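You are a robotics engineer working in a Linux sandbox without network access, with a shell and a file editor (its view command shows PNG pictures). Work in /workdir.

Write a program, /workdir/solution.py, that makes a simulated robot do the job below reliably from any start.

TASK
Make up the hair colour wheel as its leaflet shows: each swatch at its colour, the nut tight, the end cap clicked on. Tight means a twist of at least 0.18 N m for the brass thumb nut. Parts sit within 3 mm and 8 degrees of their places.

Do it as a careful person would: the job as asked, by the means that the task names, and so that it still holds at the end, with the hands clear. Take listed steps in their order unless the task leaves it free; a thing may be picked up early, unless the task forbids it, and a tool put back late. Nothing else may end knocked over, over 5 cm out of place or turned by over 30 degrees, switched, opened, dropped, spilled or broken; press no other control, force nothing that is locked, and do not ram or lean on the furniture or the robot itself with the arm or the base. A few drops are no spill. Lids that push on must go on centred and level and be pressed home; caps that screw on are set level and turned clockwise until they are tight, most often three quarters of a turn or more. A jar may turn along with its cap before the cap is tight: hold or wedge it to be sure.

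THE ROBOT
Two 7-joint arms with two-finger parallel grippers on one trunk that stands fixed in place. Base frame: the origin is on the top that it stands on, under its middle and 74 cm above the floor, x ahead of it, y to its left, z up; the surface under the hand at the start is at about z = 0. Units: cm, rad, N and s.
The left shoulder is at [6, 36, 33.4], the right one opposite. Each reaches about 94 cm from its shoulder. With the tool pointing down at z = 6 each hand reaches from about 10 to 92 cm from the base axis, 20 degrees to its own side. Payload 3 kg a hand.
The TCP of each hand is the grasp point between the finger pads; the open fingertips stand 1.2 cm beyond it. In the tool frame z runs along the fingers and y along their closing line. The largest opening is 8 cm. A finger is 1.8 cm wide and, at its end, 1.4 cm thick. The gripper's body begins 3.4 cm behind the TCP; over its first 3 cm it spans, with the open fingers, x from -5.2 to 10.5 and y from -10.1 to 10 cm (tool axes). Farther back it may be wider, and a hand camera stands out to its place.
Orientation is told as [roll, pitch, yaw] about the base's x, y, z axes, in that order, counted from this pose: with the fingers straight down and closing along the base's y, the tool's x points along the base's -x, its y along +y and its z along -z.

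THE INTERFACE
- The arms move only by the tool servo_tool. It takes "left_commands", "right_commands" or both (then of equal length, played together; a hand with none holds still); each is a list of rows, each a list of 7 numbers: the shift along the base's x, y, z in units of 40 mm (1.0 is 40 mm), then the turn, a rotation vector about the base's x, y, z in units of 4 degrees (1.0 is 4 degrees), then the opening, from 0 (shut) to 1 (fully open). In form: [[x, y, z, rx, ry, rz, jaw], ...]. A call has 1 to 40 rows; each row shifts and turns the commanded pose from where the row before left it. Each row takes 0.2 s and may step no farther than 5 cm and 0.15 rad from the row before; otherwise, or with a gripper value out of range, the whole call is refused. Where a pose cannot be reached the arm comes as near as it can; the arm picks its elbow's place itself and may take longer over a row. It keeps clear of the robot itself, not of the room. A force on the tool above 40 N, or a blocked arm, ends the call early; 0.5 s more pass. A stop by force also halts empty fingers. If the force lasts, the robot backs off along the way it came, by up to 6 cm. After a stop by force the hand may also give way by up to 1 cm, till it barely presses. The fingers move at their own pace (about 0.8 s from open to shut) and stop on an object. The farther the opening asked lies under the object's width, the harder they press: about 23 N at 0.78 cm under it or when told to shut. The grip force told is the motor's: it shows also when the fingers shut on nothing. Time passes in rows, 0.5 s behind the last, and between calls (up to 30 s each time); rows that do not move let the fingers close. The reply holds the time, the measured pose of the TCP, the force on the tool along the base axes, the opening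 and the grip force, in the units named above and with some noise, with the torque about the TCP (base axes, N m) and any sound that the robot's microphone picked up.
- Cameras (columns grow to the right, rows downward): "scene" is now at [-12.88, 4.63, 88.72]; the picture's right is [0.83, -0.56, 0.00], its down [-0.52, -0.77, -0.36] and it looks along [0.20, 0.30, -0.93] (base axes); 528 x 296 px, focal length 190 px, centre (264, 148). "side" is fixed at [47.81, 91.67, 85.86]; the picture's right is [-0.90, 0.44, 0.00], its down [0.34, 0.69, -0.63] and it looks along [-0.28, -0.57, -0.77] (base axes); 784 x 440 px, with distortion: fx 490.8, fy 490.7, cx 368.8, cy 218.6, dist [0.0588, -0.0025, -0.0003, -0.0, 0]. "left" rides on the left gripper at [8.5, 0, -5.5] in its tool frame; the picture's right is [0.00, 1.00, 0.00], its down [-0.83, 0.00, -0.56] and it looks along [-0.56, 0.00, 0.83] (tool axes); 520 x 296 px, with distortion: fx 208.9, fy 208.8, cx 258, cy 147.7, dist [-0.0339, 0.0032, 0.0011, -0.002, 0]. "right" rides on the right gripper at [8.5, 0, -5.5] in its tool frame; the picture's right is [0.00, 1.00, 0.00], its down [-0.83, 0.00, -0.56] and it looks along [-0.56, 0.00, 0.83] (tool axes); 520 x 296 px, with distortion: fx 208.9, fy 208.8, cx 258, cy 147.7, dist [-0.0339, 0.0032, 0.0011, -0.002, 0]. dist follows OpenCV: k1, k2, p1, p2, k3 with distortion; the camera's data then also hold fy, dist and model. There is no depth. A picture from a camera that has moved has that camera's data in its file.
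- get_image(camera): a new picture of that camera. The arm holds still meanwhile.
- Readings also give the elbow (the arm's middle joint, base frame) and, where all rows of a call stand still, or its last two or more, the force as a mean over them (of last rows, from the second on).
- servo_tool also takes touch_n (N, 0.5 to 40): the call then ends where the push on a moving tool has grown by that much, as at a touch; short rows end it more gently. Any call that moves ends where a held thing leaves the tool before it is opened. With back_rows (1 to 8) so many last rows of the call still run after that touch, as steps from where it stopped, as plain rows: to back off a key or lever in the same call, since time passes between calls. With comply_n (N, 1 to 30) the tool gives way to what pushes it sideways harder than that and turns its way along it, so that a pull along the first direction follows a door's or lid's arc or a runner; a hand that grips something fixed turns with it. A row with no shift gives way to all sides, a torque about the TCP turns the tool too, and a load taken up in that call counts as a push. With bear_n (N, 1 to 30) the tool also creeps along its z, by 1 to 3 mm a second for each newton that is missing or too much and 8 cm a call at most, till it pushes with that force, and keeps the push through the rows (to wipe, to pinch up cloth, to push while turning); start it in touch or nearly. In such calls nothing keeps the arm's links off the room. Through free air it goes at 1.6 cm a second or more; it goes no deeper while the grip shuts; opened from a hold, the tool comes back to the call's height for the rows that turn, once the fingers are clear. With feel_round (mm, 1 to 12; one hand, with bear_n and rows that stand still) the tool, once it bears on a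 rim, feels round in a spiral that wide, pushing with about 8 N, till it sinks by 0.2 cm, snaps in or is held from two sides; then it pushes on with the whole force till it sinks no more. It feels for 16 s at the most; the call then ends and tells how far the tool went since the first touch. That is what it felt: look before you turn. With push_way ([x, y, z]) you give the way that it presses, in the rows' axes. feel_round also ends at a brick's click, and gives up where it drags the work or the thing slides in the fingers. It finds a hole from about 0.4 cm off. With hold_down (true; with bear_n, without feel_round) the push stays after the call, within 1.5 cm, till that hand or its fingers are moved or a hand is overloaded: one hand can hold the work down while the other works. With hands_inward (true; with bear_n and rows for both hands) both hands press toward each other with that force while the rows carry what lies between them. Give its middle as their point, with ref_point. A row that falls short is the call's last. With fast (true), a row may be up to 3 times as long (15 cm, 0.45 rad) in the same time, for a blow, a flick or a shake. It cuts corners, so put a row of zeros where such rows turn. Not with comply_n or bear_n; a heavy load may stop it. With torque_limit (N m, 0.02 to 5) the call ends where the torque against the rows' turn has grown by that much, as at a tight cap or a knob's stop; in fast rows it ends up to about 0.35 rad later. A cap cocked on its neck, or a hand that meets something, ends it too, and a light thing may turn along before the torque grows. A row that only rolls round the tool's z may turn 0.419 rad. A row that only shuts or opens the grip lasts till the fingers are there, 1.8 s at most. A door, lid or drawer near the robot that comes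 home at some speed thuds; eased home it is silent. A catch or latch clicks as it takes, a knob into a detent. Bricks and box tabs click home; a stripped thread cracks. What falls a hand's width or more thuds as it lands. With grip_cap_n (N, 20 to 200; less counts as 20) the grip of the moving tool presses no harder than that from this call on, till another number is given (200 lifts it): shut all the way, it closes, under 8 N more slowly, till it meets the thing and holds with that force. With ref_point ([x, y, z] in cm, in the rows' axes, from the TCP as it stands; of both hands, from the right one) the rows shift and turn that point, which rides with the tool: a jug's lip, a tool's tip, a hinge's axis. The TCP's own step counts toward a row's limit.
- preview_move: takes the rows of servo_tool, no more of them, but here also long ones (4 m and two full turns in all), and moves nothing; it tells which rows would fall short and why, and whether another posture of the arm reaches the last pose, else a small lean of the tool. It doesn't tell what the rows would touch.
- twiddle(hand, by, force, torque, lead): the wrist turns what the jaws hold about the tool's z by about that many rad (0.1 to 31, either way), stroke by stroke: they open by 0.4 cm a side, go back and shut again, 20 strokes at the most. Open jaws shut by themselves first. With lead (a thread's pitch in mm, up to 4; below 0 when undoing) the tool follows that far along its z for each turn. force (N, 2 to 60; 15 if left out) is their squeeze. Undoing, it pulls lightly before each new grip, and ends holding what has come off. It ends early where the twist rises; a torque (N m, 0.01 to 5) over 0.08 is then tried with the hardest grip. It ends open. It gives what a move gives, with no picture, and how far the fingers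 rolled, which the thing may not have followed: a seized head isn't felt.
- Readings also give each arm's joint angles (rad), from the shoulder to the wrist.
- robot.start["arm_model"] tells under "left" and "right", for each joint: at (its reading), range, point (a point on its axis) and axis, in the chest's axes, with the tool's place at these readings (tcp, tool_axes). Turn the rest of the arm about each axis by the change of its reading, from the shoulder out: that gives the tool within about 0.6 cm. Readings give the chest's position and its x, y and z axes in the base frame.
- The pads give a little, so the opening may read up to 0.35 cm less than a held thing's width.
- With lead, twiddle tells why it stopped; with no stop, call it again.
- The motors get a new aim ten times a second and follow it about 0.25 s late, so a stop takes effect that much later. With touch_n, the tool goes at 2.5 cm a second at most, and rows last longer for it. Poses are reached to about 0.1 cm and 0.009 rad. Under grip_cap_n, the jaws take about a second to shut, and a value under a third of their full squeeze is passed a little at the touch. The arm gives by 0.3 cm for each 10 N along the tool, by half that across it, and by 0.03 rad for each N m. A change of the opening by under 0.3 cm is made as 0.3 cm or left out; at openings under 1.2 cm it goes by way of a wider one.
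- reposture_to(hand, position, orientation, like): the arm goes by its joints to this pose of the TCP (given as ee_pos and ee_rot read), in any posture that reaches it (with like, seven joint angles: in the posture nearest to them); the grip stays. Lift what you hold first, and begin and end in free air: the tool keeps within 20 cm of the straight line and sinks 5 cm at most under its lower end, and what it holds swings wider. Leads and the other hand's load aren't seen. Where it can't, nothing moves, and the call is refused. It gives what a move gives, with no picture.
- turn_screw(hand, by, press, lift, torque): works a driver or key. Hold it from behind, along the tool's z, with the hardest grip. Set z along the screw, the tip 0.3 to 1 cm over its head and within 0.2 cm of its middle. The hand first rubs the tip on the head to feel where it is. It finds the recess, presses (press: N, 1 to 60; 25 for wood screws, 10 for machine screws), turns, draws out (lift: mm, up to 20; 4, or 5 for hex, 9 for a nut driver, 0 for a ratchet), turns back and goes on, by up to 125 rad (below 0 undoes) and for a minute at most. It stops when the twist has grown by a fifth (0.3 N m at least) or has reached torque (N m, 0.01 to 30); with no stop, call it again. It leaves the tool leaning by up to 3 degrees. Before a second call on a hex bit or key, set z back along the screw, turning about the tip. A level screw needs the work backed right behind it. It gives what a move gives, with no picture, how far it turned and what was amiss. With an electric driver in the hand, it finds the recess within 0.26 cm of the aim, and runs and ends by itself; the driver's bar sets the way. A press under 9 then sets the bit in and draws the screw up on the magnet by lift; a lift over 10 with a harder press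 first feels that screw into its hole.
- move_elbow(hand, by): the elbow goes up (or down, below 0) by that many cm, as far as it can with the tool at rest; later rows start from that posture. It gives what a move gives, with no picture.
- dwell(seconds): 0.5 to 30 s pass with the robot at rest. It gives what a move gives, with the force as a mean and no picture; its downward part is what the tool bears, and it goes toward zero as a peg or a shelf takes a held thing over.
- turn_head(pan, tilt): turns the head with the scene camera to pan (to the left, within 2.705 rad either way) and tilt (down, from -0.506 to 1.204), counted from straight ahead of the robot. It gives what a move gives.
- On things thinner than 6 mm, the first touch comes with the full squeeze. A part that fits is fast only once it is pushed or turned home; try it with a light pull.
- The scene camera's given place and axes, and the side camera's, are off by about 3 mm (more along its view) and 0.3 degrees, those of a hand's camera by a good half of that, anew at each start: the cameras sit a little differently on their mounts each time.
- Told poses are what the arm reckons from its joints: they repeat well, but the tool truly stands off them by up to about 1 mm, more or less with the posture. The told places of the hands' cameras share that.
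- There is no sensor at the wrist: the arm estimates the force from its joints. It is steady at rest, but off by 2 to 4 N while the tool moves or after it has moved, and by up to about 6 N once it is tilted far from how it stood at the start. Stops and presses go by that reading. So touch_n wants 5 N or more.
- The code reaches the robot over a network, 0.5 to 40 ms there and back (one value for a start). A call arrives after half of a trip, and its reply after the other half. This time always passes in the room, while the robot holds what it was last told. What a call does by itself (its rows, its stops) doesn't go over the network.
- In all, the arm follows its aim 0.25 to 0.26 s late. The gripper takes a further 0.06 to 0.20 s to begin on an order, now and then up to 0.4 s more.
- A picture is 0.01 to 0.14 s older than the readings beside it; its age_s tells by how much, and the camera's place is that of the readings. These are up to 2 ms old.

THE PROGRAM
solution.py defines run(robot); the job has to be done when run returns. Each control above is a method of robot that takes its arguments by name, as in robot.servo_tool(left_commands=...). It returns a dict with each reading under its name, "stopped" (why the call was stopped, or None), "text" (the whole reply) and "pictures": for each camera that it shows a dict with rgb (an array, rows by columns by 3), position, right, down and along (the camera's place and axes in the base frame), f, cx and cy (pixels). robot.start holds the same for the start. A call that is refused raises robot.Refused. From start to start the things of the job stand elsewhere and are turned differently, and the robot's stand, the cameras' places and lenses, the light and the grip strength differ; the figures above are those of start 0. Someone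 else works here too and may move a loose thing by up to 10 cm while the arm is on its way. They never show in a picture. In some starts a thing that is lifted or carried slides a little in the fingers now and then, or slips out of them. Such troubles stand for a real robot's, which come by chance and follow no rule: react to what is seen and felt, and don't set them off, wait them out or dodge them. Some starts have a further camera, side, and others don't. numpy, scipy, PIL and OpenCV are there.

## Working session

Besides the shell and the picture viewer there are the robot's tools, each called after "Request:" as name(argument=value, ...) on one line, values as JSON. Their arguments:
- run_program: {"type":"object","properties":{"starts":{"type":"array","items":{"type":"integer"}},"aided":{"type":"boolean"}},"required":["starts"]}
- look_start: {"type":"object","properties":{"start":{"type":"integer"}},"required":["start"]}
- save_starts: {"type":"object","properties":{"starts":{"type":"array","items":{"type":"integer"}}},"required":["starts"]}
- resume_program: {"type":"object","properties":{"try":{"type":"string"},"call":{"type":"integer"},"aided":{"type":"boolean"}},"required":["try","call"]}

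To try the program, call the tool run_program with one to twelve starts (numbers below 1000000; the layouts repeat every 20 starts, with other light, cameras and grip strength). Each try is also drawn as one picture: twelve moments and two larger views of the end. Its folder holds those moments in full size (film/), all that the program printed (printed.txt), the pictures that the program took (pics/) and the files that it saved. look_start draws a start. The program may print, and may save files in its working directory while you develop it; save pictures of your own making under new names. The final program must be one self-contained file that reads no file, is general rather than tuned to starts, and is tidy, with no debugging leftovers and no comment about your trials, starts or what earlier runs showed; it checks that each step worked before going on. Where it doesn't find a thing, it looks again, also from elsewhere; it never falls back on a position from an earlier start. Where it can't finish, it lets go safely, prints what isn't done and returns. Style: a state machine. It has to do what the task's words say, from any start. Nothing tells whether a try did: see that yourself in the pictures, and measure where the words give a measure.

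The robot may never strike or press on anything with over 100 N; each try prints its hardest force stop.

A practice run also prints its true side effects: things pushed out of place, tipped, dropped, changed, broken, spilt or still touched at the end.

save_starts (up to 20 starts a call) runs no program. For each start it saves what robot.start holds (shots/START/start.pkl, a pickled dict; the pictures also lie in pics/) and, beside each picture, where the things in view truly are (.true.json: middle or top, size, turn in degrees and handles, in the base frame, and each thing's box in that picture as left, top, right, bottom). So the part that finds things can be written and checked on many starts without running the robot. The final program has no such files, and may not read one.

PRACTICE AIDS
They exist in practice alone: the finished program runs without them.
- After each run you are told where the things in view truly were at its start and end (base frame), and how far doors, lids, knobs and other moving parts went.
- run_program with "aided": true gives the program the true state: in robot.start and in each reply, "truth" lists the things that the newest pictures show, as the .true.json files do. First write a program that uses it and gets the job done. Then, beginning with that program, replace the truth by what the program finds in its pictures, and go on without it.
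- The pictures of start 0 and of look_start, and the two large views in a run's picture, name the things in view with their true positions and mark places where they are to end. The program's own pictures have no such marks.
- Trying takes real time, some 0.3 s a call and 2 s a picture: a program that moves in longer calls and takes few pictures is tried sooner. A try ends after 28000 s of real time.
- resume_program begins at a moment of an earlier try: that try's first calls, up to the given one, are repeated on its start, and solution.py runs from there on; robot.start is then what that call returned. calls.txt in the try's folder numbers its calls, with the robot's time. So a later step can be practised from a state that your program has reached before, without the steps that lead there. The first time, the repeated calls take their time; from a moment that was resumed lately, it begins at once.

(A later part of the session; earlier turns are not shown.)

```bash
cd /workdir; cat src/30_plan.py src/60_job.py
```

```text
# --------------------------------------------------------------------------------------
# Choosing grasps
# --------------------------------------------------------------------------------------

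FINGER_REACH, FINGER_WIDTH, FINGER_THICKNESS, PALM = 1.2, 1.8, 1.4, 3.4
FINGER_POINTS = np.array([(x * FINGER_WIDTH, y * FINGER_THICKNESS, z) for x in (-0.5, 0, 0.5) for y in (0, 0.5, 1)
                          for z in (-1.0, 0.0, FINGER_REACH)])      # counted from the middle of the pad
FINGER_PLAY = 0.15      # with less room than this the fingers may land on something
WHEEL_SHIFT = 3.3
ALL_YAWS = np.radians(np.arange(0, 360, 20))
# Headings and leans of the tool at which the hand clears the post as it sets a swatch in.
POCKET_HOLDS = np.radians([(180, 0), (180, -10), (180, -18), (0, 0), (0, 10), (0, 20), (0, 30),
                           (0, -10), (0, -18)])
# Between these leans the hand's body just clears the table; a tipped part is turned up by that much.
LEAN_RANGE, LEAN_RANGE_COST = np.radians([-30, 51]), 10.0
# The hand's body as boxes (lower and upper corners, in tool axes) that the post must stay out of.
HAND_BOXES = np.array([[(-1.9, -10, -20), (1.9, 10, -1)], [(-5.2, -2.5, -20), (10.6, 2.5, -4.5)]])


def from_pedestal(place):
    """How far a place is from the nearer pedestal's axis, and in which direction."""
    x, y = place[0] - SHOULDER[0], place[1] - np.copysign(SHOULDER[1], place[1])
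    return np.hypot(x, y), np.arctan2(y, x)


def post_path(wheel_place, axes):
    return [(wheel_place + height * UP, axes) for height in (POST_TOP + 1.6, POST_TOP - 1.0)]


class Grasp(NamedTuple):
    hand: str
    turn: float         # the tool's heading, counted from the held part's
    lean: float = 0.0
    skew: float = 0.0   # by how much the closing fingers turn a swatch
    deep: bool = False  # too low on the part to fit it; good for moving it on the table
    drags: bool = False  # the shut fingers only press on its top

    def is_lengthwise(self, part):
        return part.is_swatch and not self.drags and abs(np.sin(self.turn)) > 0.5

    def width(self, part):
        return SWATCH_LENGTH if self.is_lengthwise(part) else part.width

    def tool(self, part, pose):
        """The tool's place and axes when the held part stands at a pose."""
        ahead = 0.4 if part.is_swatch and not self.deep else 0.0
        core = (SWATCH_MIDDLE, 0, 0.45) if self.is_lengthwise(part) else (ahead, 0, 0.95 if part == NUT else 0.8)
        x, y, z = part.tipped(np.array(core), pose.roll)
        foot = max(z - 0.7, 0.28) if self.deep and part != DISC else part.grip_foot
        foot = part.top(pose.roll) if self.drags else foot
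        height = foot + FINGER_REACH * np.cos(self.lean) + FINGER_WIDTH / 2 * abs(np.sin(self.lean))
        shy = (0.7 * (not pose.roll) if self.drags else 0.9) * np.sin(self.lean) * heading(self.turn)
        return pose.carry([x, y, height] + shy), tool_axes(pose.yaw + self.turn, self.lean)

    def table_path(self, part, pose, skewed=True):
        """Hover and hold for taking a part off the table or, not skewed, for setting it down."""
        place, axes = self.tool(part, pose._replace(yaw=pose.yaw + self.skew * skewed))
        rise = 1.5 * UP - (3.5 if self.drags else 2.5) * axes[:, 2] if self.deep else -6.0 * axes[:, 2]
        return [(place + (6.0 * UP if pose.on_wheel else rise), axes), (place, axes)]

    def wheel_path(self, part, pose):
        """Hover and hold for fitting a part."""
        place, axes = self.tool(part, pose)
        drop = max(POST_TOP + 0.3 - PALM - place[2], 0) if part == SLEEVE else 0.0
        return [(place + max(POST_TOP + 0.8 - part.seat, 2.5) * UP, axes), (place + drop * UP, axes)]

    def opening(self, part, pose):
        if self.drags:
            return 0.0
        span = FINGER_WIDTH / np.cos(self.lean)
        play = 0.8 if pose.on_wheel else 1.2
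        return min(self.width(part) / np.cos(self.skew) + span * abs(np.tan(self.skew)) + play, 8.0)


class Plan(NamedTuple):
    grasp: Grasp
    spin: float = 0.0       # the heading at which a round part goes on the post
    stage: Pose = None      # if given, the part is only moved to this spot, to be taken anew
    release: Grasp = None   # how the hand stands there, if it turns the part up on the way


def rightings(part, pose):
    """The plans that bring a tipped part a step nearer to upright, on the spot where it lies."""
    if part.is_swatch and pose.roll == 2:       # head over heels
        stages = [(Pose(pose.carry([2 * SWATCH_MIDDLE, 0, 0]), pose.yaw + np.pi), 0, np.pi)]
    else:                                       # a quarter turn about its heading
        way = 1 if pose.roll == 3 else -1
        stages = [(Pose(pose.place, pose.yaw + turn, int(pose.roll + way) % 4), turn - way * np.pi / 2, -way * np.pi / 2)
                  for turn in (ALL_YAWS[::2] if part.is_round(pose.roll) else [0])]
    return [Plan(Grasp(hand, first + side, leans[0], deep=True), stage=stage,
                 release=Grasp(hand, last + side, leans[1], deep=True))
            for stage, first, last in stages for hand in HANDS
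            for side, leans in ((0, LEAN_RANGE), (np.pi, LEAN_RANGE[::-1]))]


class Planner:
    """Finds a grasp that fits a part, or else one that brings it to a better spot."""

    def __init__(self, room, scene):
        self.room, self.scene = room, scene

    def cost(self, hand, path):
        """How cramped and strained the arm is along a path; infinite if it cannot follow it."""
        q, slack = self.room.stances(hand, path, PARKED)
        return strain(q, slack).min() if len(q) else np.inf

    def hand_room(self, part, pose, grasp):
        """The least gap between the open hand, on the last of its way down, and the other things."""
        (hover, _), (place, axes) = grasp.table_path(part, pose)
        fingers = np.vstack([FINGER_POINTS + [0, grasp.opening(part, pose) / 2, 0]] * 2)
        fingers[len(FINGER_POINTS):] *= MIRROR
        points = place + np.vstack([fingers, HULL]) @ axes.T
        post = (self.scene.wheel.place + np.linspace(4, POST_TOP, 4)[:, None, None] * UP - place) @ axes
        if (np.maximum(HAND_BOXES[:, 0] - post, post - HAND_BOXES[:, 1]).max(2).min() < 0.5
                or (cdist(points[:len(fingers)], FIXED[:, :3]) - FIXED[:, 3]).min() < 0.3):
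            return -np.inf
        points = np.vstack([points + share * (hover - place) for share in (0, 0.15, 0.3)])
        clutter = self.scene.clutter(part)
        beside = cdist(points[:, :2], clutter[:, :2]) - clutter[:, 3]
        return np.maximum(beside, 2 * (points[:, 2:] - clutter[:, 2])).min()

    def part_room(self, part, pose):
        """The least gap between a part and the things that stand higher than its foot."""
        body, clutter = part.footprint(pose), self.scene.clutter(part)
        clutter = clutter[clutter[:, 2] > pose.place[2] + 0.4]
        return min((cdist(body[:, :2], clutter[:, :2]) - clutter[:, 3] - body[:, 3:]).min(),
                   (self.room.leaflet_gap(body[:, :3] * [1, 1, 0]) - body[:, 3]).min())

    def pick_cost(self, part, pose, grasp):
        room = self.hand_room(part, pose, grasp)
        if room < -0.7:
            return np.inf
        return (self.cost(grasp.hand, grasp.table_path(part, pose)) + 2 * abs(grasp.lean) + 3 * grasp.skew ** 2
                + 8 * max(0.5 - room, 0) * (not pose.on_wheel) + 30 * max(FINGER_PLAY - room, 0))

    def fittings(self, part, wheel, needed=False):
        """The ways of holding a part in which it can be fitted: (cost, grasps, spin)."""
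        home = part.home(wheel)
        found = []
        for hand in HANDS:
            if part.is_swatch:
                for turn, lean in POCKET_HOLDS:
                    grasp = Grasp(hand, turn, lean)
                    found.append((self.cost(hand, grasp.wheel_path(part, home)), [grasp], 0.0))
            else:
                cost, yaw = min((self.cost(hand, Grasp(hand, yaw).wheel_path(part, home)), yaw)
                                for yaw in ALL_YAWS)
                found.append((cost, [Grasp(hand, turn) for turn in ALL_YAWS], yaw))
        found = sorted((entry for entry in found if np.isfinite(entry[0])), key=lambda entry: entry[0])
        if needed and not found:
            raise Setback("neither arm reaches its place on the wheel")
        return found

    def worst_fitting(self, parts, wheel):
        """The cost of the most cramped one of some parts' fittings."""
        return max(min((cost for cost, _, _ in self.fittings(part, wheel)), default=np.inf) for part in parts)

    def roomier_spot(self, origin):
        """A spot for the wheel, near its first one, at which the arms have more room; or None."""
        wheel = self.scene.wheel
        _, outward = from_pedestal(origin)
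        parts = np.vstack([part.footprint(pose) for part, pose in self.scene.loose.items()])
        best = (self.worst_fitting(self.scene.loose, wheel) - 0.5, None)
        for way in np.radians([0, -25, 25, -50, 50]):
            spot = origin + WHEEL_SHIFT * heading(outward + way)
            room = min((np.linalg.norm(parts[:, :2] - spot[:2], axis=1) - parts[:, 3]).min(),
                       self.room.leaflet_gap(spot) / np.cos(LEAFLET_LEAN))
            if room > WHEEL_RADIUS + 0.5:
                cost = self.worst_fitting(self.scene.loose, Pose(spot, wheel.yaw))
                best = min(best, (cost, spot), key=lambda option: option[0])
        return best[1]

    def post_grip(self):
        """The hand and the tool's axes with which to take the wheel by its post."""
        place = self.scene.wheel.place
        options = [(self.cost(hand, post_path(place, tool_axes(yaw))), hand, yaw)
                   for hand in HANDS for yaw in ALL_YAWS]
        _, hand, yaw = min(options)
        return hand, tool_axes(yaw)

    def direct(self, part, pose, fittings, busy_hand):
        """The best way to fit a part, or to turn it up, from where it lies: (cost, plan)."""
        if pose.on_wheel:
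            options = []
        elif pose.roll:
            options = [(self.pick_cost(part, pose, plan.grasp) + self.pick_cost(part, plan.stage, plan.release)
                        - LEAN_RANGE_COST, plan) for plan in rightings(part, pose)]
        else:
            options = [(cost + self.pick_cost(part, pose, grasp) + 0.7 * (grasp.hand != busy_hand),
                        Plan(grasp, yaw - grasp.turn)) for cost, grasps, yaw in fittings for grasp in grasps]
        return min(options, key=lambda option: option[0], default=(np.inf, None))

    def fetching_grasps(self, part, pose):
        leans = np.radians([0, 15, 25, 35, 45, 51, -15, -23, -30])
        turns = ALL_YAWS if part.is_round(pose.roll) else np.arange(0, 4, 1 + part.is_swatch) * np.pi / 2
        skews = np.radians([0] if part.is_round(pose.roll) else [0, -20, 20, -38, 38])
        grasps = [Grasp(hand, turn, lean, skew, True)
                  for hand in HANDS for turn in turns for lean in leans for skew in skews]
        options = [(self.pick_cost(part, pose, grasp), grasp) for grasp in grasps]
        return sorted(option for option in options if np.isfinite(option[0]))

    def free_spots(self, part, near):
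        """Spots on the table with room for a part at any heading and for the fingers round it."""
        wheel = self.scene.wheel.place
        spots = np.array([(x, y, 0.0) for x in np.arange(20, wheel[0] + 21, 3.0)
                          for y in wheel[1] + np.arange(-48, 49, 3.0)])
        clutter = self.scene.clutter(part)
        room = (cdist(spots[:, :2], clutter[:, :2]) - clutter[:, 3]).min(1)
        room = np.minimum(room, self.room.leaflet_gap(spots) - 2)
        pedestals = from_pedestal(spots.T)[0]
        cost = np.linalg.norm(spots - near, axis=1) + 3 * np.maximum(30 - pedestals, 0)
        usable = room > (6.0 if part.is_swatch or part == DISC else 4.5)
        return spots[usable][np.argsort(cost[usable])]

    def staging(self, part, roll, grasp, fittings, near):
        """A spot at which a held part can be set down and then be taken for its next step."""
        best = (np.inf, None)
        for tried, spot in enumerate(self.free_spots(part, near)[:90:3]):
            onward = None
            for yaw in ALL_YAWS[::2]:
                pose = Pose(spot, yaw, roll)
                cost = self.cost(grasp.hand, grasp.table_path(part, pose, skewed=False))
                if cost < best[0]:
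                    if onward is None or not part.is_round(roll):
                        onward = min(self.direct(part, pose, fittings[:3], grasp.hand)[0], 50)
                    best = min(best, (cost + onward, pose), key=lambda option: option[0])
            if best[0] < (fittings[0][0] if fittings else 50) + 3 + 0.5 * tried:
                break
        return best[1]

    def dragging(self, part, pose):
        """A drag that brings a part out from beside a pedestal, the wheel or other parts; or None."""
        def freedom(stage):
            radius, direction = from_pedestal(stage.place)
            aside = min(radius - 13 + 2 * abs(np.cos(stage.yaw - direction)), 7)
            return aside + 1.5 * min(self.part_room(part, stage), 2.5)

        def between(stage):
            return [Pose(pose.place + share * (stage.place - pose.place) * [1, 1, 0],
                         pose.yaw + share * (stage.yaw - pose.yaw), pose.roll) for share in np.linspace(0.2, 1, 5)]

        stages = [Pose((pose.place + length * heading(way)) * [1, 1, 0], pose.yaw + np.radians(turn), pose.roll)
                  for length in (2.5, 4, 5.5, 8, 11) for way in ALL_YAWS
                  for turn in ((0,) if pose.on_wheel or pose.roll else (-25, 0, 25))]
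        stages = [(0.4 * np.linalg.norm(stage.place - pose.place) - freedom(stage)
                   + 8 * max(0.5 - min(self.part_room(part, step) for step in between(stage)), 0), stage)
                  for stage in stages if self.part_room(part, stage) > 0]
        grasps = [Grasp(hand, yaw - pose.yaw, lean, 0.0, True, True) for hand in HANDS
                  for yaw in np.radians(np.arange(0, 360, 10)) for lean in np.radians([10, 25, 40, 46, 52, 57])]
        options = [(np.inf, None)]
        for cost, grasp in sorted((self.pick_cost(part, pose, grasp), grasp) for grasp in grasps)[:4]:
            for toll, stage in sorted(stages, key=lambda option: option[0])[:40] if np.isfinite(cost) else ():
                room = min(self.hand_room(part, step, grasp) for step in between(stage))
                if room > -0.7:
                    reach = self.cost(grasp.hand, [grasp.tool(part, step) for step in (pose, between(stage)[-1])])
                    options.append((cost + toll + reach + 8 * max(0.3 - room, 0), Plan(grasp, stage=stage)))
        return min(options, key=lambda option: option[0])[1]

    def taking(self, part, pose, busy_hand):
        """The best plan that begins with a grasp, or None."""
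        fittings = self.fittings(part, self.scene.wheel, needed=True)
< truncated lines 264-451 >
...n self.make_room
        self.plan = self.planner.plan(self.part, self.hand, self.least_room)
        if self.plan is None:
            self.eyes.forget(self.part)
            raise Setback("neither arm reaches it")
        return self.approach

    def make_room(self):
        """Slides the wheel by its post a little way off the pedestal that cramps the hands."""
        spot = self.planner.roomier_spot(self.origin)
        if spot is not None:
            hand, axes = self.planner.post_grip()
            self.take_turn(hand)
            self.arms.set_jaw(hand, 3.0)
            self.arms.go(hand, post_path(self.scene.wheel.place, axes))
            if not self.eyes.locate_wheel(hand):
                raise Setback("the wheel is not where it was")
            if self.lower(*post_path(self.scene.wheel.place, axes)[1], 0.4) > 0.35:
                raise Setback("the fingers met something beside the post")
            self.arms.set_jaw(hand, 0.0)
            hover, hold = post_path(spot, axes)
            self.arms.slide(hand, *hold, stride=0.3)
            self.let_go(hover, 2.0)
            self.eyes.locate_wheel(hand)
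        self.origin = None
        return self.choose

    def search(self):
        """Looks where the hand and the part were and on the wheel, then everywhere else, and last in its place."""
        home = self.part.home(self.scene.wheel)
        places = [self.arms.place(self.hand)] + ([self.taken.place] if self.taken else [])
        self.look_over_wheel([self.eyes.before.hand])
        overview = self.eyes.overview(self.hand)
        if self.part.is_swatch and sits_at([overview.picture], self.part, self.part.home(overview.wheel)):
            return self.check
        self.eyes.fresh = [overview.picture]
        for x, y, _ in places:
            if self.look_from((np.clip(x, 16, 38), y, 32)):
                self.eyes.glance(self.hand)
        self.eyes.take_stock(self.part)
        if self.part not in self.scene.loose:
            self.eyes.find_on_wheel(overview, self.part)
        for view in MORE_VIEWS + VIEWS:
            if self.part not in self.scene.loose and abs(view[1] - home.place[1]) < WORK_SPAN and self.look_from(view):
                self.eyes.glance(self.hand)
                self.eyes.take_stock(self.part)
        if self.part not in self.scene.loose:
            self.setbacks += 3
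            self.scene.loose[self.part] = home
        return self.examine

    def examine(self):
        """Makes out how a part lies that may have tipped over, or have fallen into its place on the post."""
        pictures = self.look_round(self.scene.loose[self.part])
        if pictures:
            pose = self.eyes.examine(pictures, self.part)
            if self.part in (SLEEVE, DISC) and np.linalg.norm(pose.place - self.part.home(self.scene.wheel).place) < 0.4:
                return self.check
        return self.choose

    def approach(self):
        grasp, self.taken = self.plan.grasp, self.scene.loose[self.part]
        self.take_turn(grasp.hand)
        self.arms.set_jaw(self.hand, grasp.opening(self.part, self.taken))
        self.arms.go(self.hand, grasp.table_path(self.part, self.taken))
        if not self.eyes.locate(self.hand, self.part).is_near(self.taken):
            raise Setback("it has moved")
        return self.drag if grasp.drags else self.grasp

    def drag(self):
        """Presses on the part and draws it along; on the wheel at one height, so as to let it fall off the rim."""
        grasp, stage = self.plan.grasp, self.plan.stage
        (above, _), (place, axes) = grasp.table_path(self.part, self.scene.loose[self.part])
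        (hover, _), (end, end_axes) = grasp.table_path(self.part, stage)
        if self.taken.on_wheel:
            hover, end = hover + PLATE_TOP * UP, np.append(end[:2], place[2])
        self.check_reach((place, axes), (end, end_axes), (hover, end_axes))
        self.lower((above + 3 * place) / 4, axes, 0.4)
        height = self.lower(place - 0.4 * UP, axes, 0.1) - 0.4
        if self.taken.on_wheel:
            self.arms.slide(self.hand, end + (height - 0.2) * UP, end_axes, 0.3, touch_n=20)
            self.back_off()
        else:
            self.arms.slide(self.hand, end + height * UP, end_axes, 0.25, bear_n=6, push_way=(-UP).tolist())
            self.arms.move(self.hand, hover, end_axes)
        self.scene.loose[self.part] = stage
        self.setbacks += 1
        self.least_room = -np.inf
        if self.taken.on_wheel or self.taken.roll:
            return self.examine
        self.eyes.locate(self.hand, self.part)
        return self.choose

    def grasp(self):
        """On the wheel the fingers may well end on a pocket's wall, and still reach the part."""
        hover, (place, axes) = self.plan.grasp.table_path(self.part, self.scene.loose[self.part])
        self.check_reach((place, axes))
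        way = (hover[0] - place) / (hover[0][2] - place[2])
        height = self.lower(place + 1.6 * way, axes, 0.5) + 1.6
        if height < 1.95:
            height = self.lower(place, axes, 0.12 if self.taken.on_wheel else 0.25)
        del self.scene.loose[self.part]
        if height > (1.1 if self.taken.on_wheel else 0.35):
            self.room.dead_ends.append((self.hand, place, axes))
            self.least_room = 1.0
            raise Setback("the fingers met something on their way down")
        self.arms.set_jaw(self.hand, 0.0)
        self.offset = self.arms.axes(self.hand).T @ (self.arms.place(self.hand) - place) * [1, 0, 1]
        self.check_hold()
        self.arms.move(self.hand, *hover)
        self.check_hold()
        if self.plan.stage is None:
            return self.carry
        return self.somersault if self.part.is_swatch and (self.taken.roll, self.plan.stage.roll) == (2, 0) \
            else self.set_down

    def set_down(self):
        grasp = self.plan.release or self.plan.grasp
        hover, hold = self.aim(grasp.table_path(self.part, self.plan.stage, skewed=False))
        self.arms.go(self.hand, [hover, hold])
        self.check_hold()
        self.check_reach(hold)
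        self.land(*hold)
        self.let_go(hover)
        self.scene.loose[self.part] = self.plan.stage
        return self.examine if self.setbacks else self.choose

    def somersault(self):
        """Stands a swatch that lay on its back on its hair, and lays it over; it turns between the fingers."""
        hover, (place, axes) = self.plan.release.table_path(self.part, self.plan.stage)
        onward = -6.0 * heading(self.plan.stage.yaw)
        self.arms.move(self.hand, self.arms.place(self.hand) + 3 * UP)
        self.arms.go(self.hand, [(place - onward + 6.5 * UP, axes), (place, axes)])
        self.check_hold()
        height = self.lower(place - onward + 4 * UP, axes, 0.1) + 4
        for angle in np.radians(np.arange(10, 91, 10)):
            self.lower(place - (1 - np.sin(angle)) * onward + height * np.cos(angle) * UP, axes, 0.3)
        self.let_go(hover)
        self.scene.loose[self.part] = self.plan.stage
        return self.examine

    def carry(self):
        planned = self.scene.wheel
        self.arms.go(self.hand, self.seat_path())
        self.check_hold()
        home, (hover, (place, _)) = self.part.home(planned), self.seat_path()
        held = self.part, Pose(home.place + hover[0] - place, home.yaw)
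        if not self.eyes.locate_wheel(self.hand, held):
            self.look_over_wheel([self.hand])
            if not self.eyes.locate_wheel(self.hand, held):
                raise Setback("the wheel is not where it was")
            return self.carry
        if not self.scene.wheel.is_near(planned):
            return self.carry
        earlier, wheel = self.eyes.before.wheel, self.scene.wheel
        if not self.part.is_swatch and np.linalg.norm(earlier.place - wheel.place) < 0.4:
            self.scene.wheel = Pose((earlier.place + wheel.place) / 2, wheel.yaw)   # little of it shows from here
        self.check_reach(self.seat_path()[-1])
        self.arms.sounds = ""
        return self.insert if self.part.is_swatch else self.put_on_post

    def insert(self):
        """Lands the head on the pocket's low outer wall, then slides it inward till it drops in."""
        hover, (place, axes) = self.seat_path()
        outward, aside = rot_z(self.part.home(self.scene.wheel).yaw).T[:2]
        for shift in (0.0, 0.25, -0.25):
            start = place + 0.3 * outward + shift * aside
            self.lower(start + 1.0 * UP, axes, 0.5)
            height = landing = self.lower(start - 0.15 * UP, axes, 0.1) - 0.15
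            if landing > POCKET_FLOOR:
                self.arms.slide(self.hand, start - 0.48 * outward + landing * UP, axes, 0.07, touch_n=10)
                height = self.sink(place[2] - 0.15, axes, 0.1) - 0.15
            self.check_hold()
            if height < POCKET_FLOOR:
                self.let_go(hover, 0.65)
                return self.check
            if height > POCKET_WALL:
                raise Setback("it has slid in the fingers")
            self.arms.slide(self.hand, self.arms.place(self.hand) + 0.5 * UP)
        raise Setback("it does not go into its pocket")

    def put_on_post(self):
        """Lowers it over the post; where it catches, a push lets the chamfers guide it, or else it feels round."""
        hover, (place, axes) = self.seat_path()
        self.lower(hover[0] - 0.4 * UP, axes)
        for attempt in range(5):
            height = self.sink(place[2], axes)
            self.check_hold()
            if height < {NUT: 1.3, CAP: 0.6}.get(self.part, 2.0):
                break
            self.arms.feel(self.hand, bear_n=8, **({"feel_round": 3} if attempt % 2 else {}))
        else:
            raise Setback("it does not go down the post")
        if self.part == NUT and height < 0.25:
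            raise Setback("it slides over the thread")
        if self.part == NUT:
            return self.tighten
        if self.part == CAP:
            return self.press
        self.let_go(hover)
        return self.check

    def tighten(self):
        """Turns the nut down by two turns, or till the twist is reached."""
        self.offset = None
        reply = self.arms.call("twiddle", hand=self.hand, by=4 * np.pi, force=15, torque=NUT_TORQUE, lead=THREAD_PITCH)
        self.arms.jaw[self.hand] = self.arms.gap(self.hand)
        self.turns += max(float(re.search(r"fingers rolled: (\S+)|$", reply["text"])[1] or 0) / (2 * np.pi), 0.1)
        if "rose to the torque asked for" in reply["text"]:
            self.back_off()
            self.look_over_wheel()
            self.eyes.before = self.eyes.overview(self.hand)
            return self.tick_off
        if self.turns > 4 * THREAD_LENGTH / THREAD_PITCH:
            raise Impasse("it does not come tight")
        if self.arms.gap(self.hand) < NUT.width + 0.5 or "limit" in (reply["stopped"] or ""):
            self.room.dead_ends.append((self.hand, *self.seat_path()[-1]))
            raise Setback("the fingers lost their hold on it")
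        return self.follow_nut

    def follow_nut(self):
        still_to_go = max(THREAD_LENGTH - THREAD_PITCH * self.turns, 0) / 10
        if self.sink(self.seat_path()[-1][0][2] + still_to_go, None) > 0.8:
            raise Setback("the fingers met something on their way down")
        return self.tighten

    def return_to_nut(self):
        """Brings open fingers back over a nut that is on its thread, and so must not be lifted."""
        self.look_over_wheel()
        self.eyes.overview(self.hand)
        _, grasps, spin = self.planner.fittings(NUT, self.scene.wheel, needed=True)[0]
        self.plan = Plan(grasps[0], spin)
        self.take_turn(grasps[0].hand)
        self.arms.set_jaw(self.hand, NUT.width + 1.5)
        self.arms.go(self.hand, self.seat_path())
        return self.follow_nut

    def press(self):
        hover, (place, _) = self.seat_path()
        for force in (15, 23, 30):
            self.arms.feel(self.hand, bear_n=force)
            if "snap" in self.arms.sounds:
                self.let_go(hover)
                return self.tick_off
        if self.arms.place(self.hand)[2] > place[2] + 0.35:
            raise Setback("it does not go onto the post's end")
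        self.let_go(hover)
        raise Impasse("it does not click on")

    def check(self):
        """Looks at the part in its place; with the last swatch at all of them, before the disc hides them."""
        self.look_over_wheel()
        overview = self.eyes.overview(self.hand)
        pictures = [] if self.part.is_swatch else self.look_round(self.part.home(overview.wheel))
        last = self.part.is_swatch and len(self.scene.fitted) == len(SWATCHES)
        astray = [part for part in (SWATCHES if last else [self.part])
                  if not sits_at(pictures or [overview.picture], part, part.home(overview.wheel))]
        self.scene.fitted = [part for part in self.scene.fitted if part not in astray]
        if not astray:
            self.eyes.before = overview
        if self.part in astray:
            self.scene.loose.pop(self.part, None)
            raise Setback("it does not sit in its place")
        return self.tick_off

    def tick_off(self):
        self.scene.fitted.append(self.part)
        self.scene.loose.pop(self.part, None)
        self.setbacks, self.least_room, self.taken = 0, 0.0, None
        return self.choose

    def recover(self):
        """Backs off; a part that is still in the fingers goes down on the table, to be taken anew."""
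        if self.part is None:
            return self.survey if self.setbacks < SETBACKS_PER_PART else None
        holding = self.offset is not None and self.arms.gap(self.hand) > 0.3
        if not holding:
            self.offset = None
            if self.arms.jaw[self.hand] < 1:
                self.arms.set_jaw(self.hand, self.arms.gap(self.hand) + 1)
        self.back_off()
        if not holding:
            return self.choose
        fittings = self.planner.fittings(self.part, self.scene.wheel)
        stage = self.planner.staging(self.part, self.taken.roll, self.plan.grasp, fittings, self.scene.wheel.place)
        if stage is None:
            raise Setback("there is no free spot for it")
        self.plan = Plan(self.plan.grasp, stage=stage)
        return self.set_down

    def put_down(self):
        """Lets go of a part where it is, as low as it goes."""
        if self.offset is not None:
            self.sink(FINGER_REACH + 0.5, None, 0.3)
            self.let_go([self.arms.place(self.hand) + 6 * UP])

    def finish(self):
        for step in (self.put_down, *(lambda hand=hand: self.arms.park(hand) for hand in HANDS)):
            try:
                step()
            except Setback as setback:
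                print(setback)
        missing = [part.name for part in PARTS if part not in self.scene.fitted]
        print(f"Not done: {', '.join(missing)}" if missing else "Done: the wheel is made up.")


def run(robot):
    Job(robot).run()
```

```bash
cd /workdir; cat src/40_picture.py src/50_eyes.py
```

```text
# --------------------------------------------------------------------------------------
# Pictures from a hand's camera, and fitting known edges to them
# --------------------------------------------------------------------------------------

def box(xs, ys, zs):
    return np.array([(x, y, z) for x in xs for y in ys for z in zs], float)


def chain(points):
    """The edges (n, 2, 3) that join a row of points."""
    points = np.asarray(points, float)
    return np.stack([points[:-1], points[1:]], 1)


def arc(radius, height, start=0.0, end=2 * np.pi, count=17):
    angles = np.linspace(start, end, count)
    return np.column_stack([radius * np.cos(angles), radius * np.sin(angles), np.full(count, height)])


def placed(points, poses):
    """Points of a model (..., 3), put at each of some poses (x, y, yaw, z)."""
    moved = np.einsum("nij,...j->n...i", rot_z(poses[:, 2]), points)
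    return moved + poses[:, [0, 1, 3]].reshape(-1, *[1] * (moved.ndim - 2), 3)


def climb(score, start, steps, spans):
    """Maximises score(candidates, span) by trying ever finer grids round the best candidate."""
    best = np.array(start, float)
    grid = np.stack(np.meshgrid(*[np.arange(-2, 3) * step if step else [0] for step in steps]), -1)
    for level, span in enumerate(spans):
        candidates = best + grid.reshape(-1, len(best)) * 0.5 ** level
        best = candidates[np.argmax(score(candidates, span))]
    return best


def smooth(tones, mask, usual):
    """The mean of the masked pixels round each pixel; far from them, the usual tones."""
    weights = mask.astype(np.float32)[..., None]
    sums = cv2.resize(np.dstack([tones * weights, weights]), None, fx=1 / 8, fy=1 / 8, interpolation=cv2.INTER_AREA)
    sums = cv2.resize(cv2.GaussianBlur(sums, (0, 0), 3.5), mask.shape[::-1])
    return ((sums[..., :3] + 1e-3 * usual) / (sums[..., 3:] + 1e-3)).astype(np.float32)


def both_fingers(points, gap):
    """Points given from one finger's pad, in the tool's frame for both fingers."""
    points = points + [0, gap / 2, 0]
    return [points, points * MIRROR]


FINGER_SOLIDS = (box((-1.1, 1.1), (-0.15, 1.7), (-0.8, 1.35)),
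                 np.vstack([box((-1.2, 1.2), (0.7, 1.9), (-0.5,)), box((-1.4, 1.4), (1.2, 4.2), (-3.4,))]))


FINGER_EDGES = np.vstack([
    chain([(0.9, 0.1, 0.98), (0.9, 0.88, 0.98), (0.9, 0.88, -0.52), (-0.9, 0.88, -0.52), (-0.9, 0.1, -0.52)]),
    chain([(0.9, 0.88, 0.98), (0.9, 1.45, 0.98), (0.9, 1.45, -0.52)]),
    [[(0.9, 0.0, -0.52), (0.9, 0.88, -0.52)], [(0.9, 1.54, -0.52), (0.9, 2.54, -2.0)],
     [(-0.92, 0.76, -0.52), (-0.92, 1.53, -2.0)]]])
# Colours are told as tones: the logarithms of brightness, red over green and green over blue.
TONE_AXES = np.array([[1 / 3, 1 / 3, 1 / 3], [1, -1, 0], [0, 1, -1]], np.float32)
WOOD = np.array([0.17, 0.21])
TABLE_SPOTS = box(np.arange(-5, 55), np.arange(-90, 100), (0,))
EDGE_WEIGHTS = np.array([1.0, 2.0, 2.0])
CELL = 0.2      # cm, of a picture that is laid flat


class Picture:
    def __init__(self, data, place, axes, gap):
        self.data, self.place, self.axes, self.gap = data, place, axes, gap
        self.origin = place + axes @ CAMERA_MOUNT
        self.frame = np.array([data["right"], data["down"], data["along"]], float)
        self.tones = np.log(cv2.GaussianBlur(data["rgb"].astype(np.float32), (0, 0), 0.6) + 15) @ TONE_AXES.T
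        self.clear = np.zeros(self.tones.shape[:2], np.float32)     # 1 where the hand hides nothing
        self.clear[2:-2, 2:-2] = 1
        self.hues = self.tones - self.table_tones()

    def project(self, points):
        local = (points - self.origin) @ self.frame.T
        x, y = np.moveaxis(local[..., :2] / np.maximum(local[..., 2:], 1e-3), -1, 0)
        k1, k2, p1, p2, k3 = self.data.get("dist", np.zeros(5))
        square = np.minimum(x * x + y * y, 4)
        bulge = 1 + square * (k1 + square * (k2 + square * k3))
        x, y = (x * bulge + 2 * p1 * x * y + p2 * (square + 2 * x * x),
                y * bulge + 2 * p2 * x * y + p1 * (square + 2 * y * y))
        pixels = np.stack([x * self.data["f"] + self.data["cx"],
                           y * self.data.get("fy", self.data["f"]) + self.data["cy"]], -1)
        return np.where(square[..., None] < 4, pixels, -1000).astype(np.float32)

    def table_tones(self):
        """What the bare table would look like at each pixel."""
        spots = self.sample(self.tones, self.project(TABLE_SPOTS))
        spots = spots[(abs(spots[:, 1:] - WOOD) < 0.12).all(1)]
        usual = np.median(spots, 0) if len(spots) else np.append(self.tones[..., 0].mean(), WOOD)
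        bare = (abs(self.tones[..., 1:] - usual[1:]) < 0.06).all(2)
        return smooth(self.tones, bare, usual)

    def cover(self, corners):
        """The pixels that a convex solid covers."""
        pixels = self.project(corners)
        pixels = pixels[pixels[:, 0] > -1000].round().astype(np.int32)
        mask = np.zeros(self.clear.shape, np.uint8)
        return (cv2.fillConvexPoly(mask, cv2.convexHull(pixels), 1) if len(pixels) > 2 else mask) > 0

    def hide(self, corners):
        self.clear[self.cover(corners)] = 0

    def mount_error(self):
        """How far the camera sits from its nominal place, in the tool's axes, judged by the fingers."""
        edges = self.place + np.vstack(both_fingers(FINGER_EDGES, self.gap)) @ self.axes.T
        error = climb(lambda shifts, span: self.contrast(edges - (shifts @ self.frame)[:, None, None], span),
                      np.zeros(3), (0.12, 0.12, 0.3), (3, 2, 1.2, 1, 1))
        return error @ self.frame @ self.axes

    def hide_fingers(self):
        for solid in FINGER_SOLIDS:
            for corners in both_fingers(solid, self.gap):
                self.hide(self.place + corners @ self.axes.T)

    @staticmethod
    def sample(image, pixels):
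        values = cv2.remap(image, pixels.reshape(len(pixels), -1, 2).astype(np.float32), None, cv2.INTER_LINEAR)
        return values.reshape(pixels.shape[:-1] + image.shape[2:])

    def flat(self, image, middle, reach, cell=CELL):
        """An image laid on the level plane through a place, as far as reach along x (rows) and y."""
        xs, ys = (cell * np.arange(-count, count + 1) for count in (np.ones(2) * reach / cell).round())
        grid = middle + np.stack(np.broadcast_arrays(xs[:, None], ys, 0), -1)
        return self.sample(image, self.project(grid)), grid

    def contrast(self, edges, span):
        """How well each set of edges (sets, n, 2, 3) lies on steps of colour, taken span pixels to either side."""
        share = np.linspace(0.15, 0.85, 5)[:, None]
        pixels = self.project(edges[:, :, :1] * (1 - share) + edges[:, :, 1:] * share)
        run = pixels[:, :, -1:] - pixels[:, :, :1]
        length = np.linalg.norm(run, axis=3, keepdims=True) + 1e-6
        across = span * run[..., ::-1] * [1, -1] / length
        step = self.sample(self.tones, pixels + across) - self.sample(self.tones, pixels - across)
        seen = (self.sample(self.clear, pixels + across) * self.sample(self.clear, pixels - across)).min((0, 2))
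        size = np.linalg.norm(step.mean(2) * EDGE_WEIGHTS, axis=2)
        weight = seen * np.sqrt(length.mean((0, 2, 3)))
        return size / (size + 0.3) @ weight / (weight.sum() + 1e-6)


# --------------------------------------------------------------------------------------
# Keeping the scene up to date
# --------------------------------------------------------------------------------------

TABLE_X = (-9.0, 66.0)
# The most doubt of a sighting: of a part whose place is known, of a missing one, and of one on the wheel.
SURE, LIKELY, POSSIBLE = 0.45, 0.65, 0.85
SHOWN, SHOWN_ALL_ROUND = 0.2, 0.27      # the least fitness of a part that is there, in one picture and in several


class Overview(NamedTuple):
    """A picture from above the wheel, the hand that took it and where the wheel stood."""
    picture: Picture
    hand: str
    wheel: Pose


class Eyes:
    def __init__(self, arms, room, scene):
        self.arms, self.room, self.scene = arms, room, scene
        self.mount_errors = {hand: [] for hand in HANDS}
        self.fresh = []         # pictures not yet taken stock of
        self.blanks = []        # (part, place) where a closer look did not show it
        self.before = None      # the overview from when all was last well with the wheel
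        for hand in HANDS:
            self.develop(hand, arms.reading["pictures"][hand])

    def develop(self, hand, data, empty=True):
        picture = Picture(data, self.arms.place(hand), self.arms.axes(hand), self.arms.gap(hand))
        if empty and picture.gap > 2 and len(self.mount_errors[hand]) < 9:
            self.mount_errors[hand].append(picture.mount_error())
        picture.origin = picture.origin + picture.axes @ np.median(self.mount_errors[hand], 0)
        picture.hide_fingers()
        return picture

    def look(self, hand, empty=True):
        return self.develop(hand, self.arms.robot.get_image(camera=hand)["pictures"][hand], empty)

    def glance(self, hand):
        self.fresh.append(self.look(hand))

    def note_wheel(self, found, least_fit):
        fit, pose = found
        if fit > least_fit:
            self.scene.wheel, self.room.post = pose, pose.place
        return fit > least_fit

    def find_layout(self):
        """Finds the wheel and its leaflet in the fresh pictures; tells whether they are there."""
        wheels = [find_wheel(picture, np.array([28, picture.origin[1]]), (26, 30)) for picture in self.fresh]
        if not self.note_wheel(max(wheels, key=lambda found: found[0], default=(0, None)), 0.45):
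            return False
        fit, leaflet = find_leaflet(self.fresh, self.scene.wheel)
        self.room.leaflet = leaflet if fit > 0.4 else None
        return fit > 0.4

    def locate_wheel(self, hand, held=None):
        """Measures the wheel anew, past a part that is held at a pose; tells whether it was seen."""
        picture = self.look(hand, empty=held is None)
        for corners in SHAPES[held[0], 0].solids if held else ():
            picture.hide(held[1].carry(1.2 * corners - 0.2 * UP))
        return (self.note_wheel(find_wheel(picture, self.scene.wheel.place, 2), 0.25)
                or self.note_wheel(find_wheel(picture, self.scene.wheel.place, 14), 0.2))

    def overview(self, hand):
        picture = self.look(hand)
        self.note_wheel(find_wheel(picture, self.scene.wheel.place, 4), 0.4)
        return Overview(picture, hand, self.scene.wheel)

    def doubt(self, sighting):
        """A sighting is more doubtful where it has failed before, and where another part is known to lie."""
        failures = sum(part == sighting.part and np.linalg.norm(place - sighting.pose.place) < 2
                       for part, place in self.blanks)
        taken = sighting.part not in self.scene.loose and any(
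            sighting.overlaps(part, pose) for part, pose in self.scene.loose.items())
        return sighting.doubt + 0.15 * failures + 0.4 * taken

    def forget(self, part):
        self.blanks.append((part, self.scene.loose.pop(part).place))

    def find_on_wheel(self, overview, part):
        """Notes a part that an overview shows on the wheel, where there was nothing before."""
        chart = Chart.of_change(overview.picture, overview.wheel, self.before.picture, self.before.wheel)
        best = min((sighting for sighting in chart.sightings([part], part)
                    if np.linalg.norm(sighting.pose.place - overview.wheel.place) < WHEEL_RADIUS + 2),
                   key=self.doubt, default=None)
        if best and self.doubt(best) < POSSIBLE:
            self.scene.loose[part] = best.pose

    def sightings(self, picture, middle, reach, sought=None):
        """Loose parts on the table round a place."""
        wheel = self.scene.wheel.place
        wanted = [part for part in PARTS if part not in self.scene.fitted]
        return [sighting for sighting in Chart.of_table(picture, middle, reach).sightings(wanted, sought)
                for place in [sighting.pose.place]
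                if np.linalg.norm(place - wheel) > WHEEL_RADIUS and abs(place - wheel)[1] < WORK_SPAN
                and TABLE_X[0] < place[0] < TABLE_X[1] and from_pedestal(place)[0] > 7
                and self.room.leaflet_gap(place) > 0.3]

    def sort_out(self, sightings):
        """Gives each part its best sighting, the surest first, and each thing to one part only."""
        chosen = {}
        for sighting in sorted(sightings, key=self.doubt):
            if sighting.part not in chosen and not any(sighting.overlaps(part, rival.pose)
                                                       for part, rival in chosen.items()):
                chosen[sighting.part] = sighting
        for part, best in chosen.items():
            known, pictures = self.scene.loose.get(part), [best.picture]
            if self.doubt(best) > (SURE if known else LIKELY) or known and (known.roll or known.on_wheel):
                continue
            poses = [sighting.pose for sighting in sightings if sighting.part == part
                     and sighting.picture is best.picture and sighting.overlaps(part, best.pose)]
            self.scene.loose[part] = max((refine(pictures, part, pose) for pose in poses + [known] if pose),
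                                         key=lambda pose: fitness(pictures, part, pose))
            for rival, pose in list(self.scene.loose.items()):
                if rival not in chosen and self.doubt(best) < SURE and pose.is_near(best.pose):
                    self.forget(rival)      # the thing that was taken for it is this part

    def take_stock(self, sought=None):
        """Notes the loose parts that the fresh pictures show; a sought one may have tipped over."""
        self.sort_out([sighting for picture in self.fresh
                       for sighting in self.sightings(picture, picture.origin, picture.origin[2], sought)])
        self.fresh = []

    def confirm(self, pictures, part, pose):
        """Notes a part at a pose if some close pictures show it there, else as missing."""
        if fitness(pictures, part, pose) < (SHOWN_ALL_ROUND if len(pictures) > 1 else SHOWN):
            self.forget(part)
            raise Setback("it is not where it seemed to be")
        self.scene.loose[part] = pose
        return pose

    def locate(self, hand, part):
        """Measures a loose part, and its neighbours, from close by."""
        picture = self.look(hand)
        self.sort_out(self.sightings(picture, self.scene.loose[part].place, 11))
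        if part not in self.scene.loose:
            raise Setback("another part lies there")
        return self.confirm([picture], part, refine([picture], part, self.scene.loose[part]))

    def examine(self, pictures, part):
        """Makes out from some close pictures how a part lies."""
        near = self.scene.loose[part]
        beyond_rim = cdist(part.footprint(near)[:, :2], [self.scene.wheel.place[:2]]) - WHEEL_RADIUS
        levels = [0.0] if beyond_rim.max() > -2 else []
        if beyond_rim.min() < 1.5:
            levels += list(np.arange(PLATE_TOP - 0.3, (part.seat if beyond_rim.min() < -7 else 1.6) + 1.5, 1.4))
        pose = make_out(pictures, part, near, levels)
        return self.confirm(pictures, part, pose if pose.on_wheel else pose._replace(place=pose.place * [1, 1, 0]))
```

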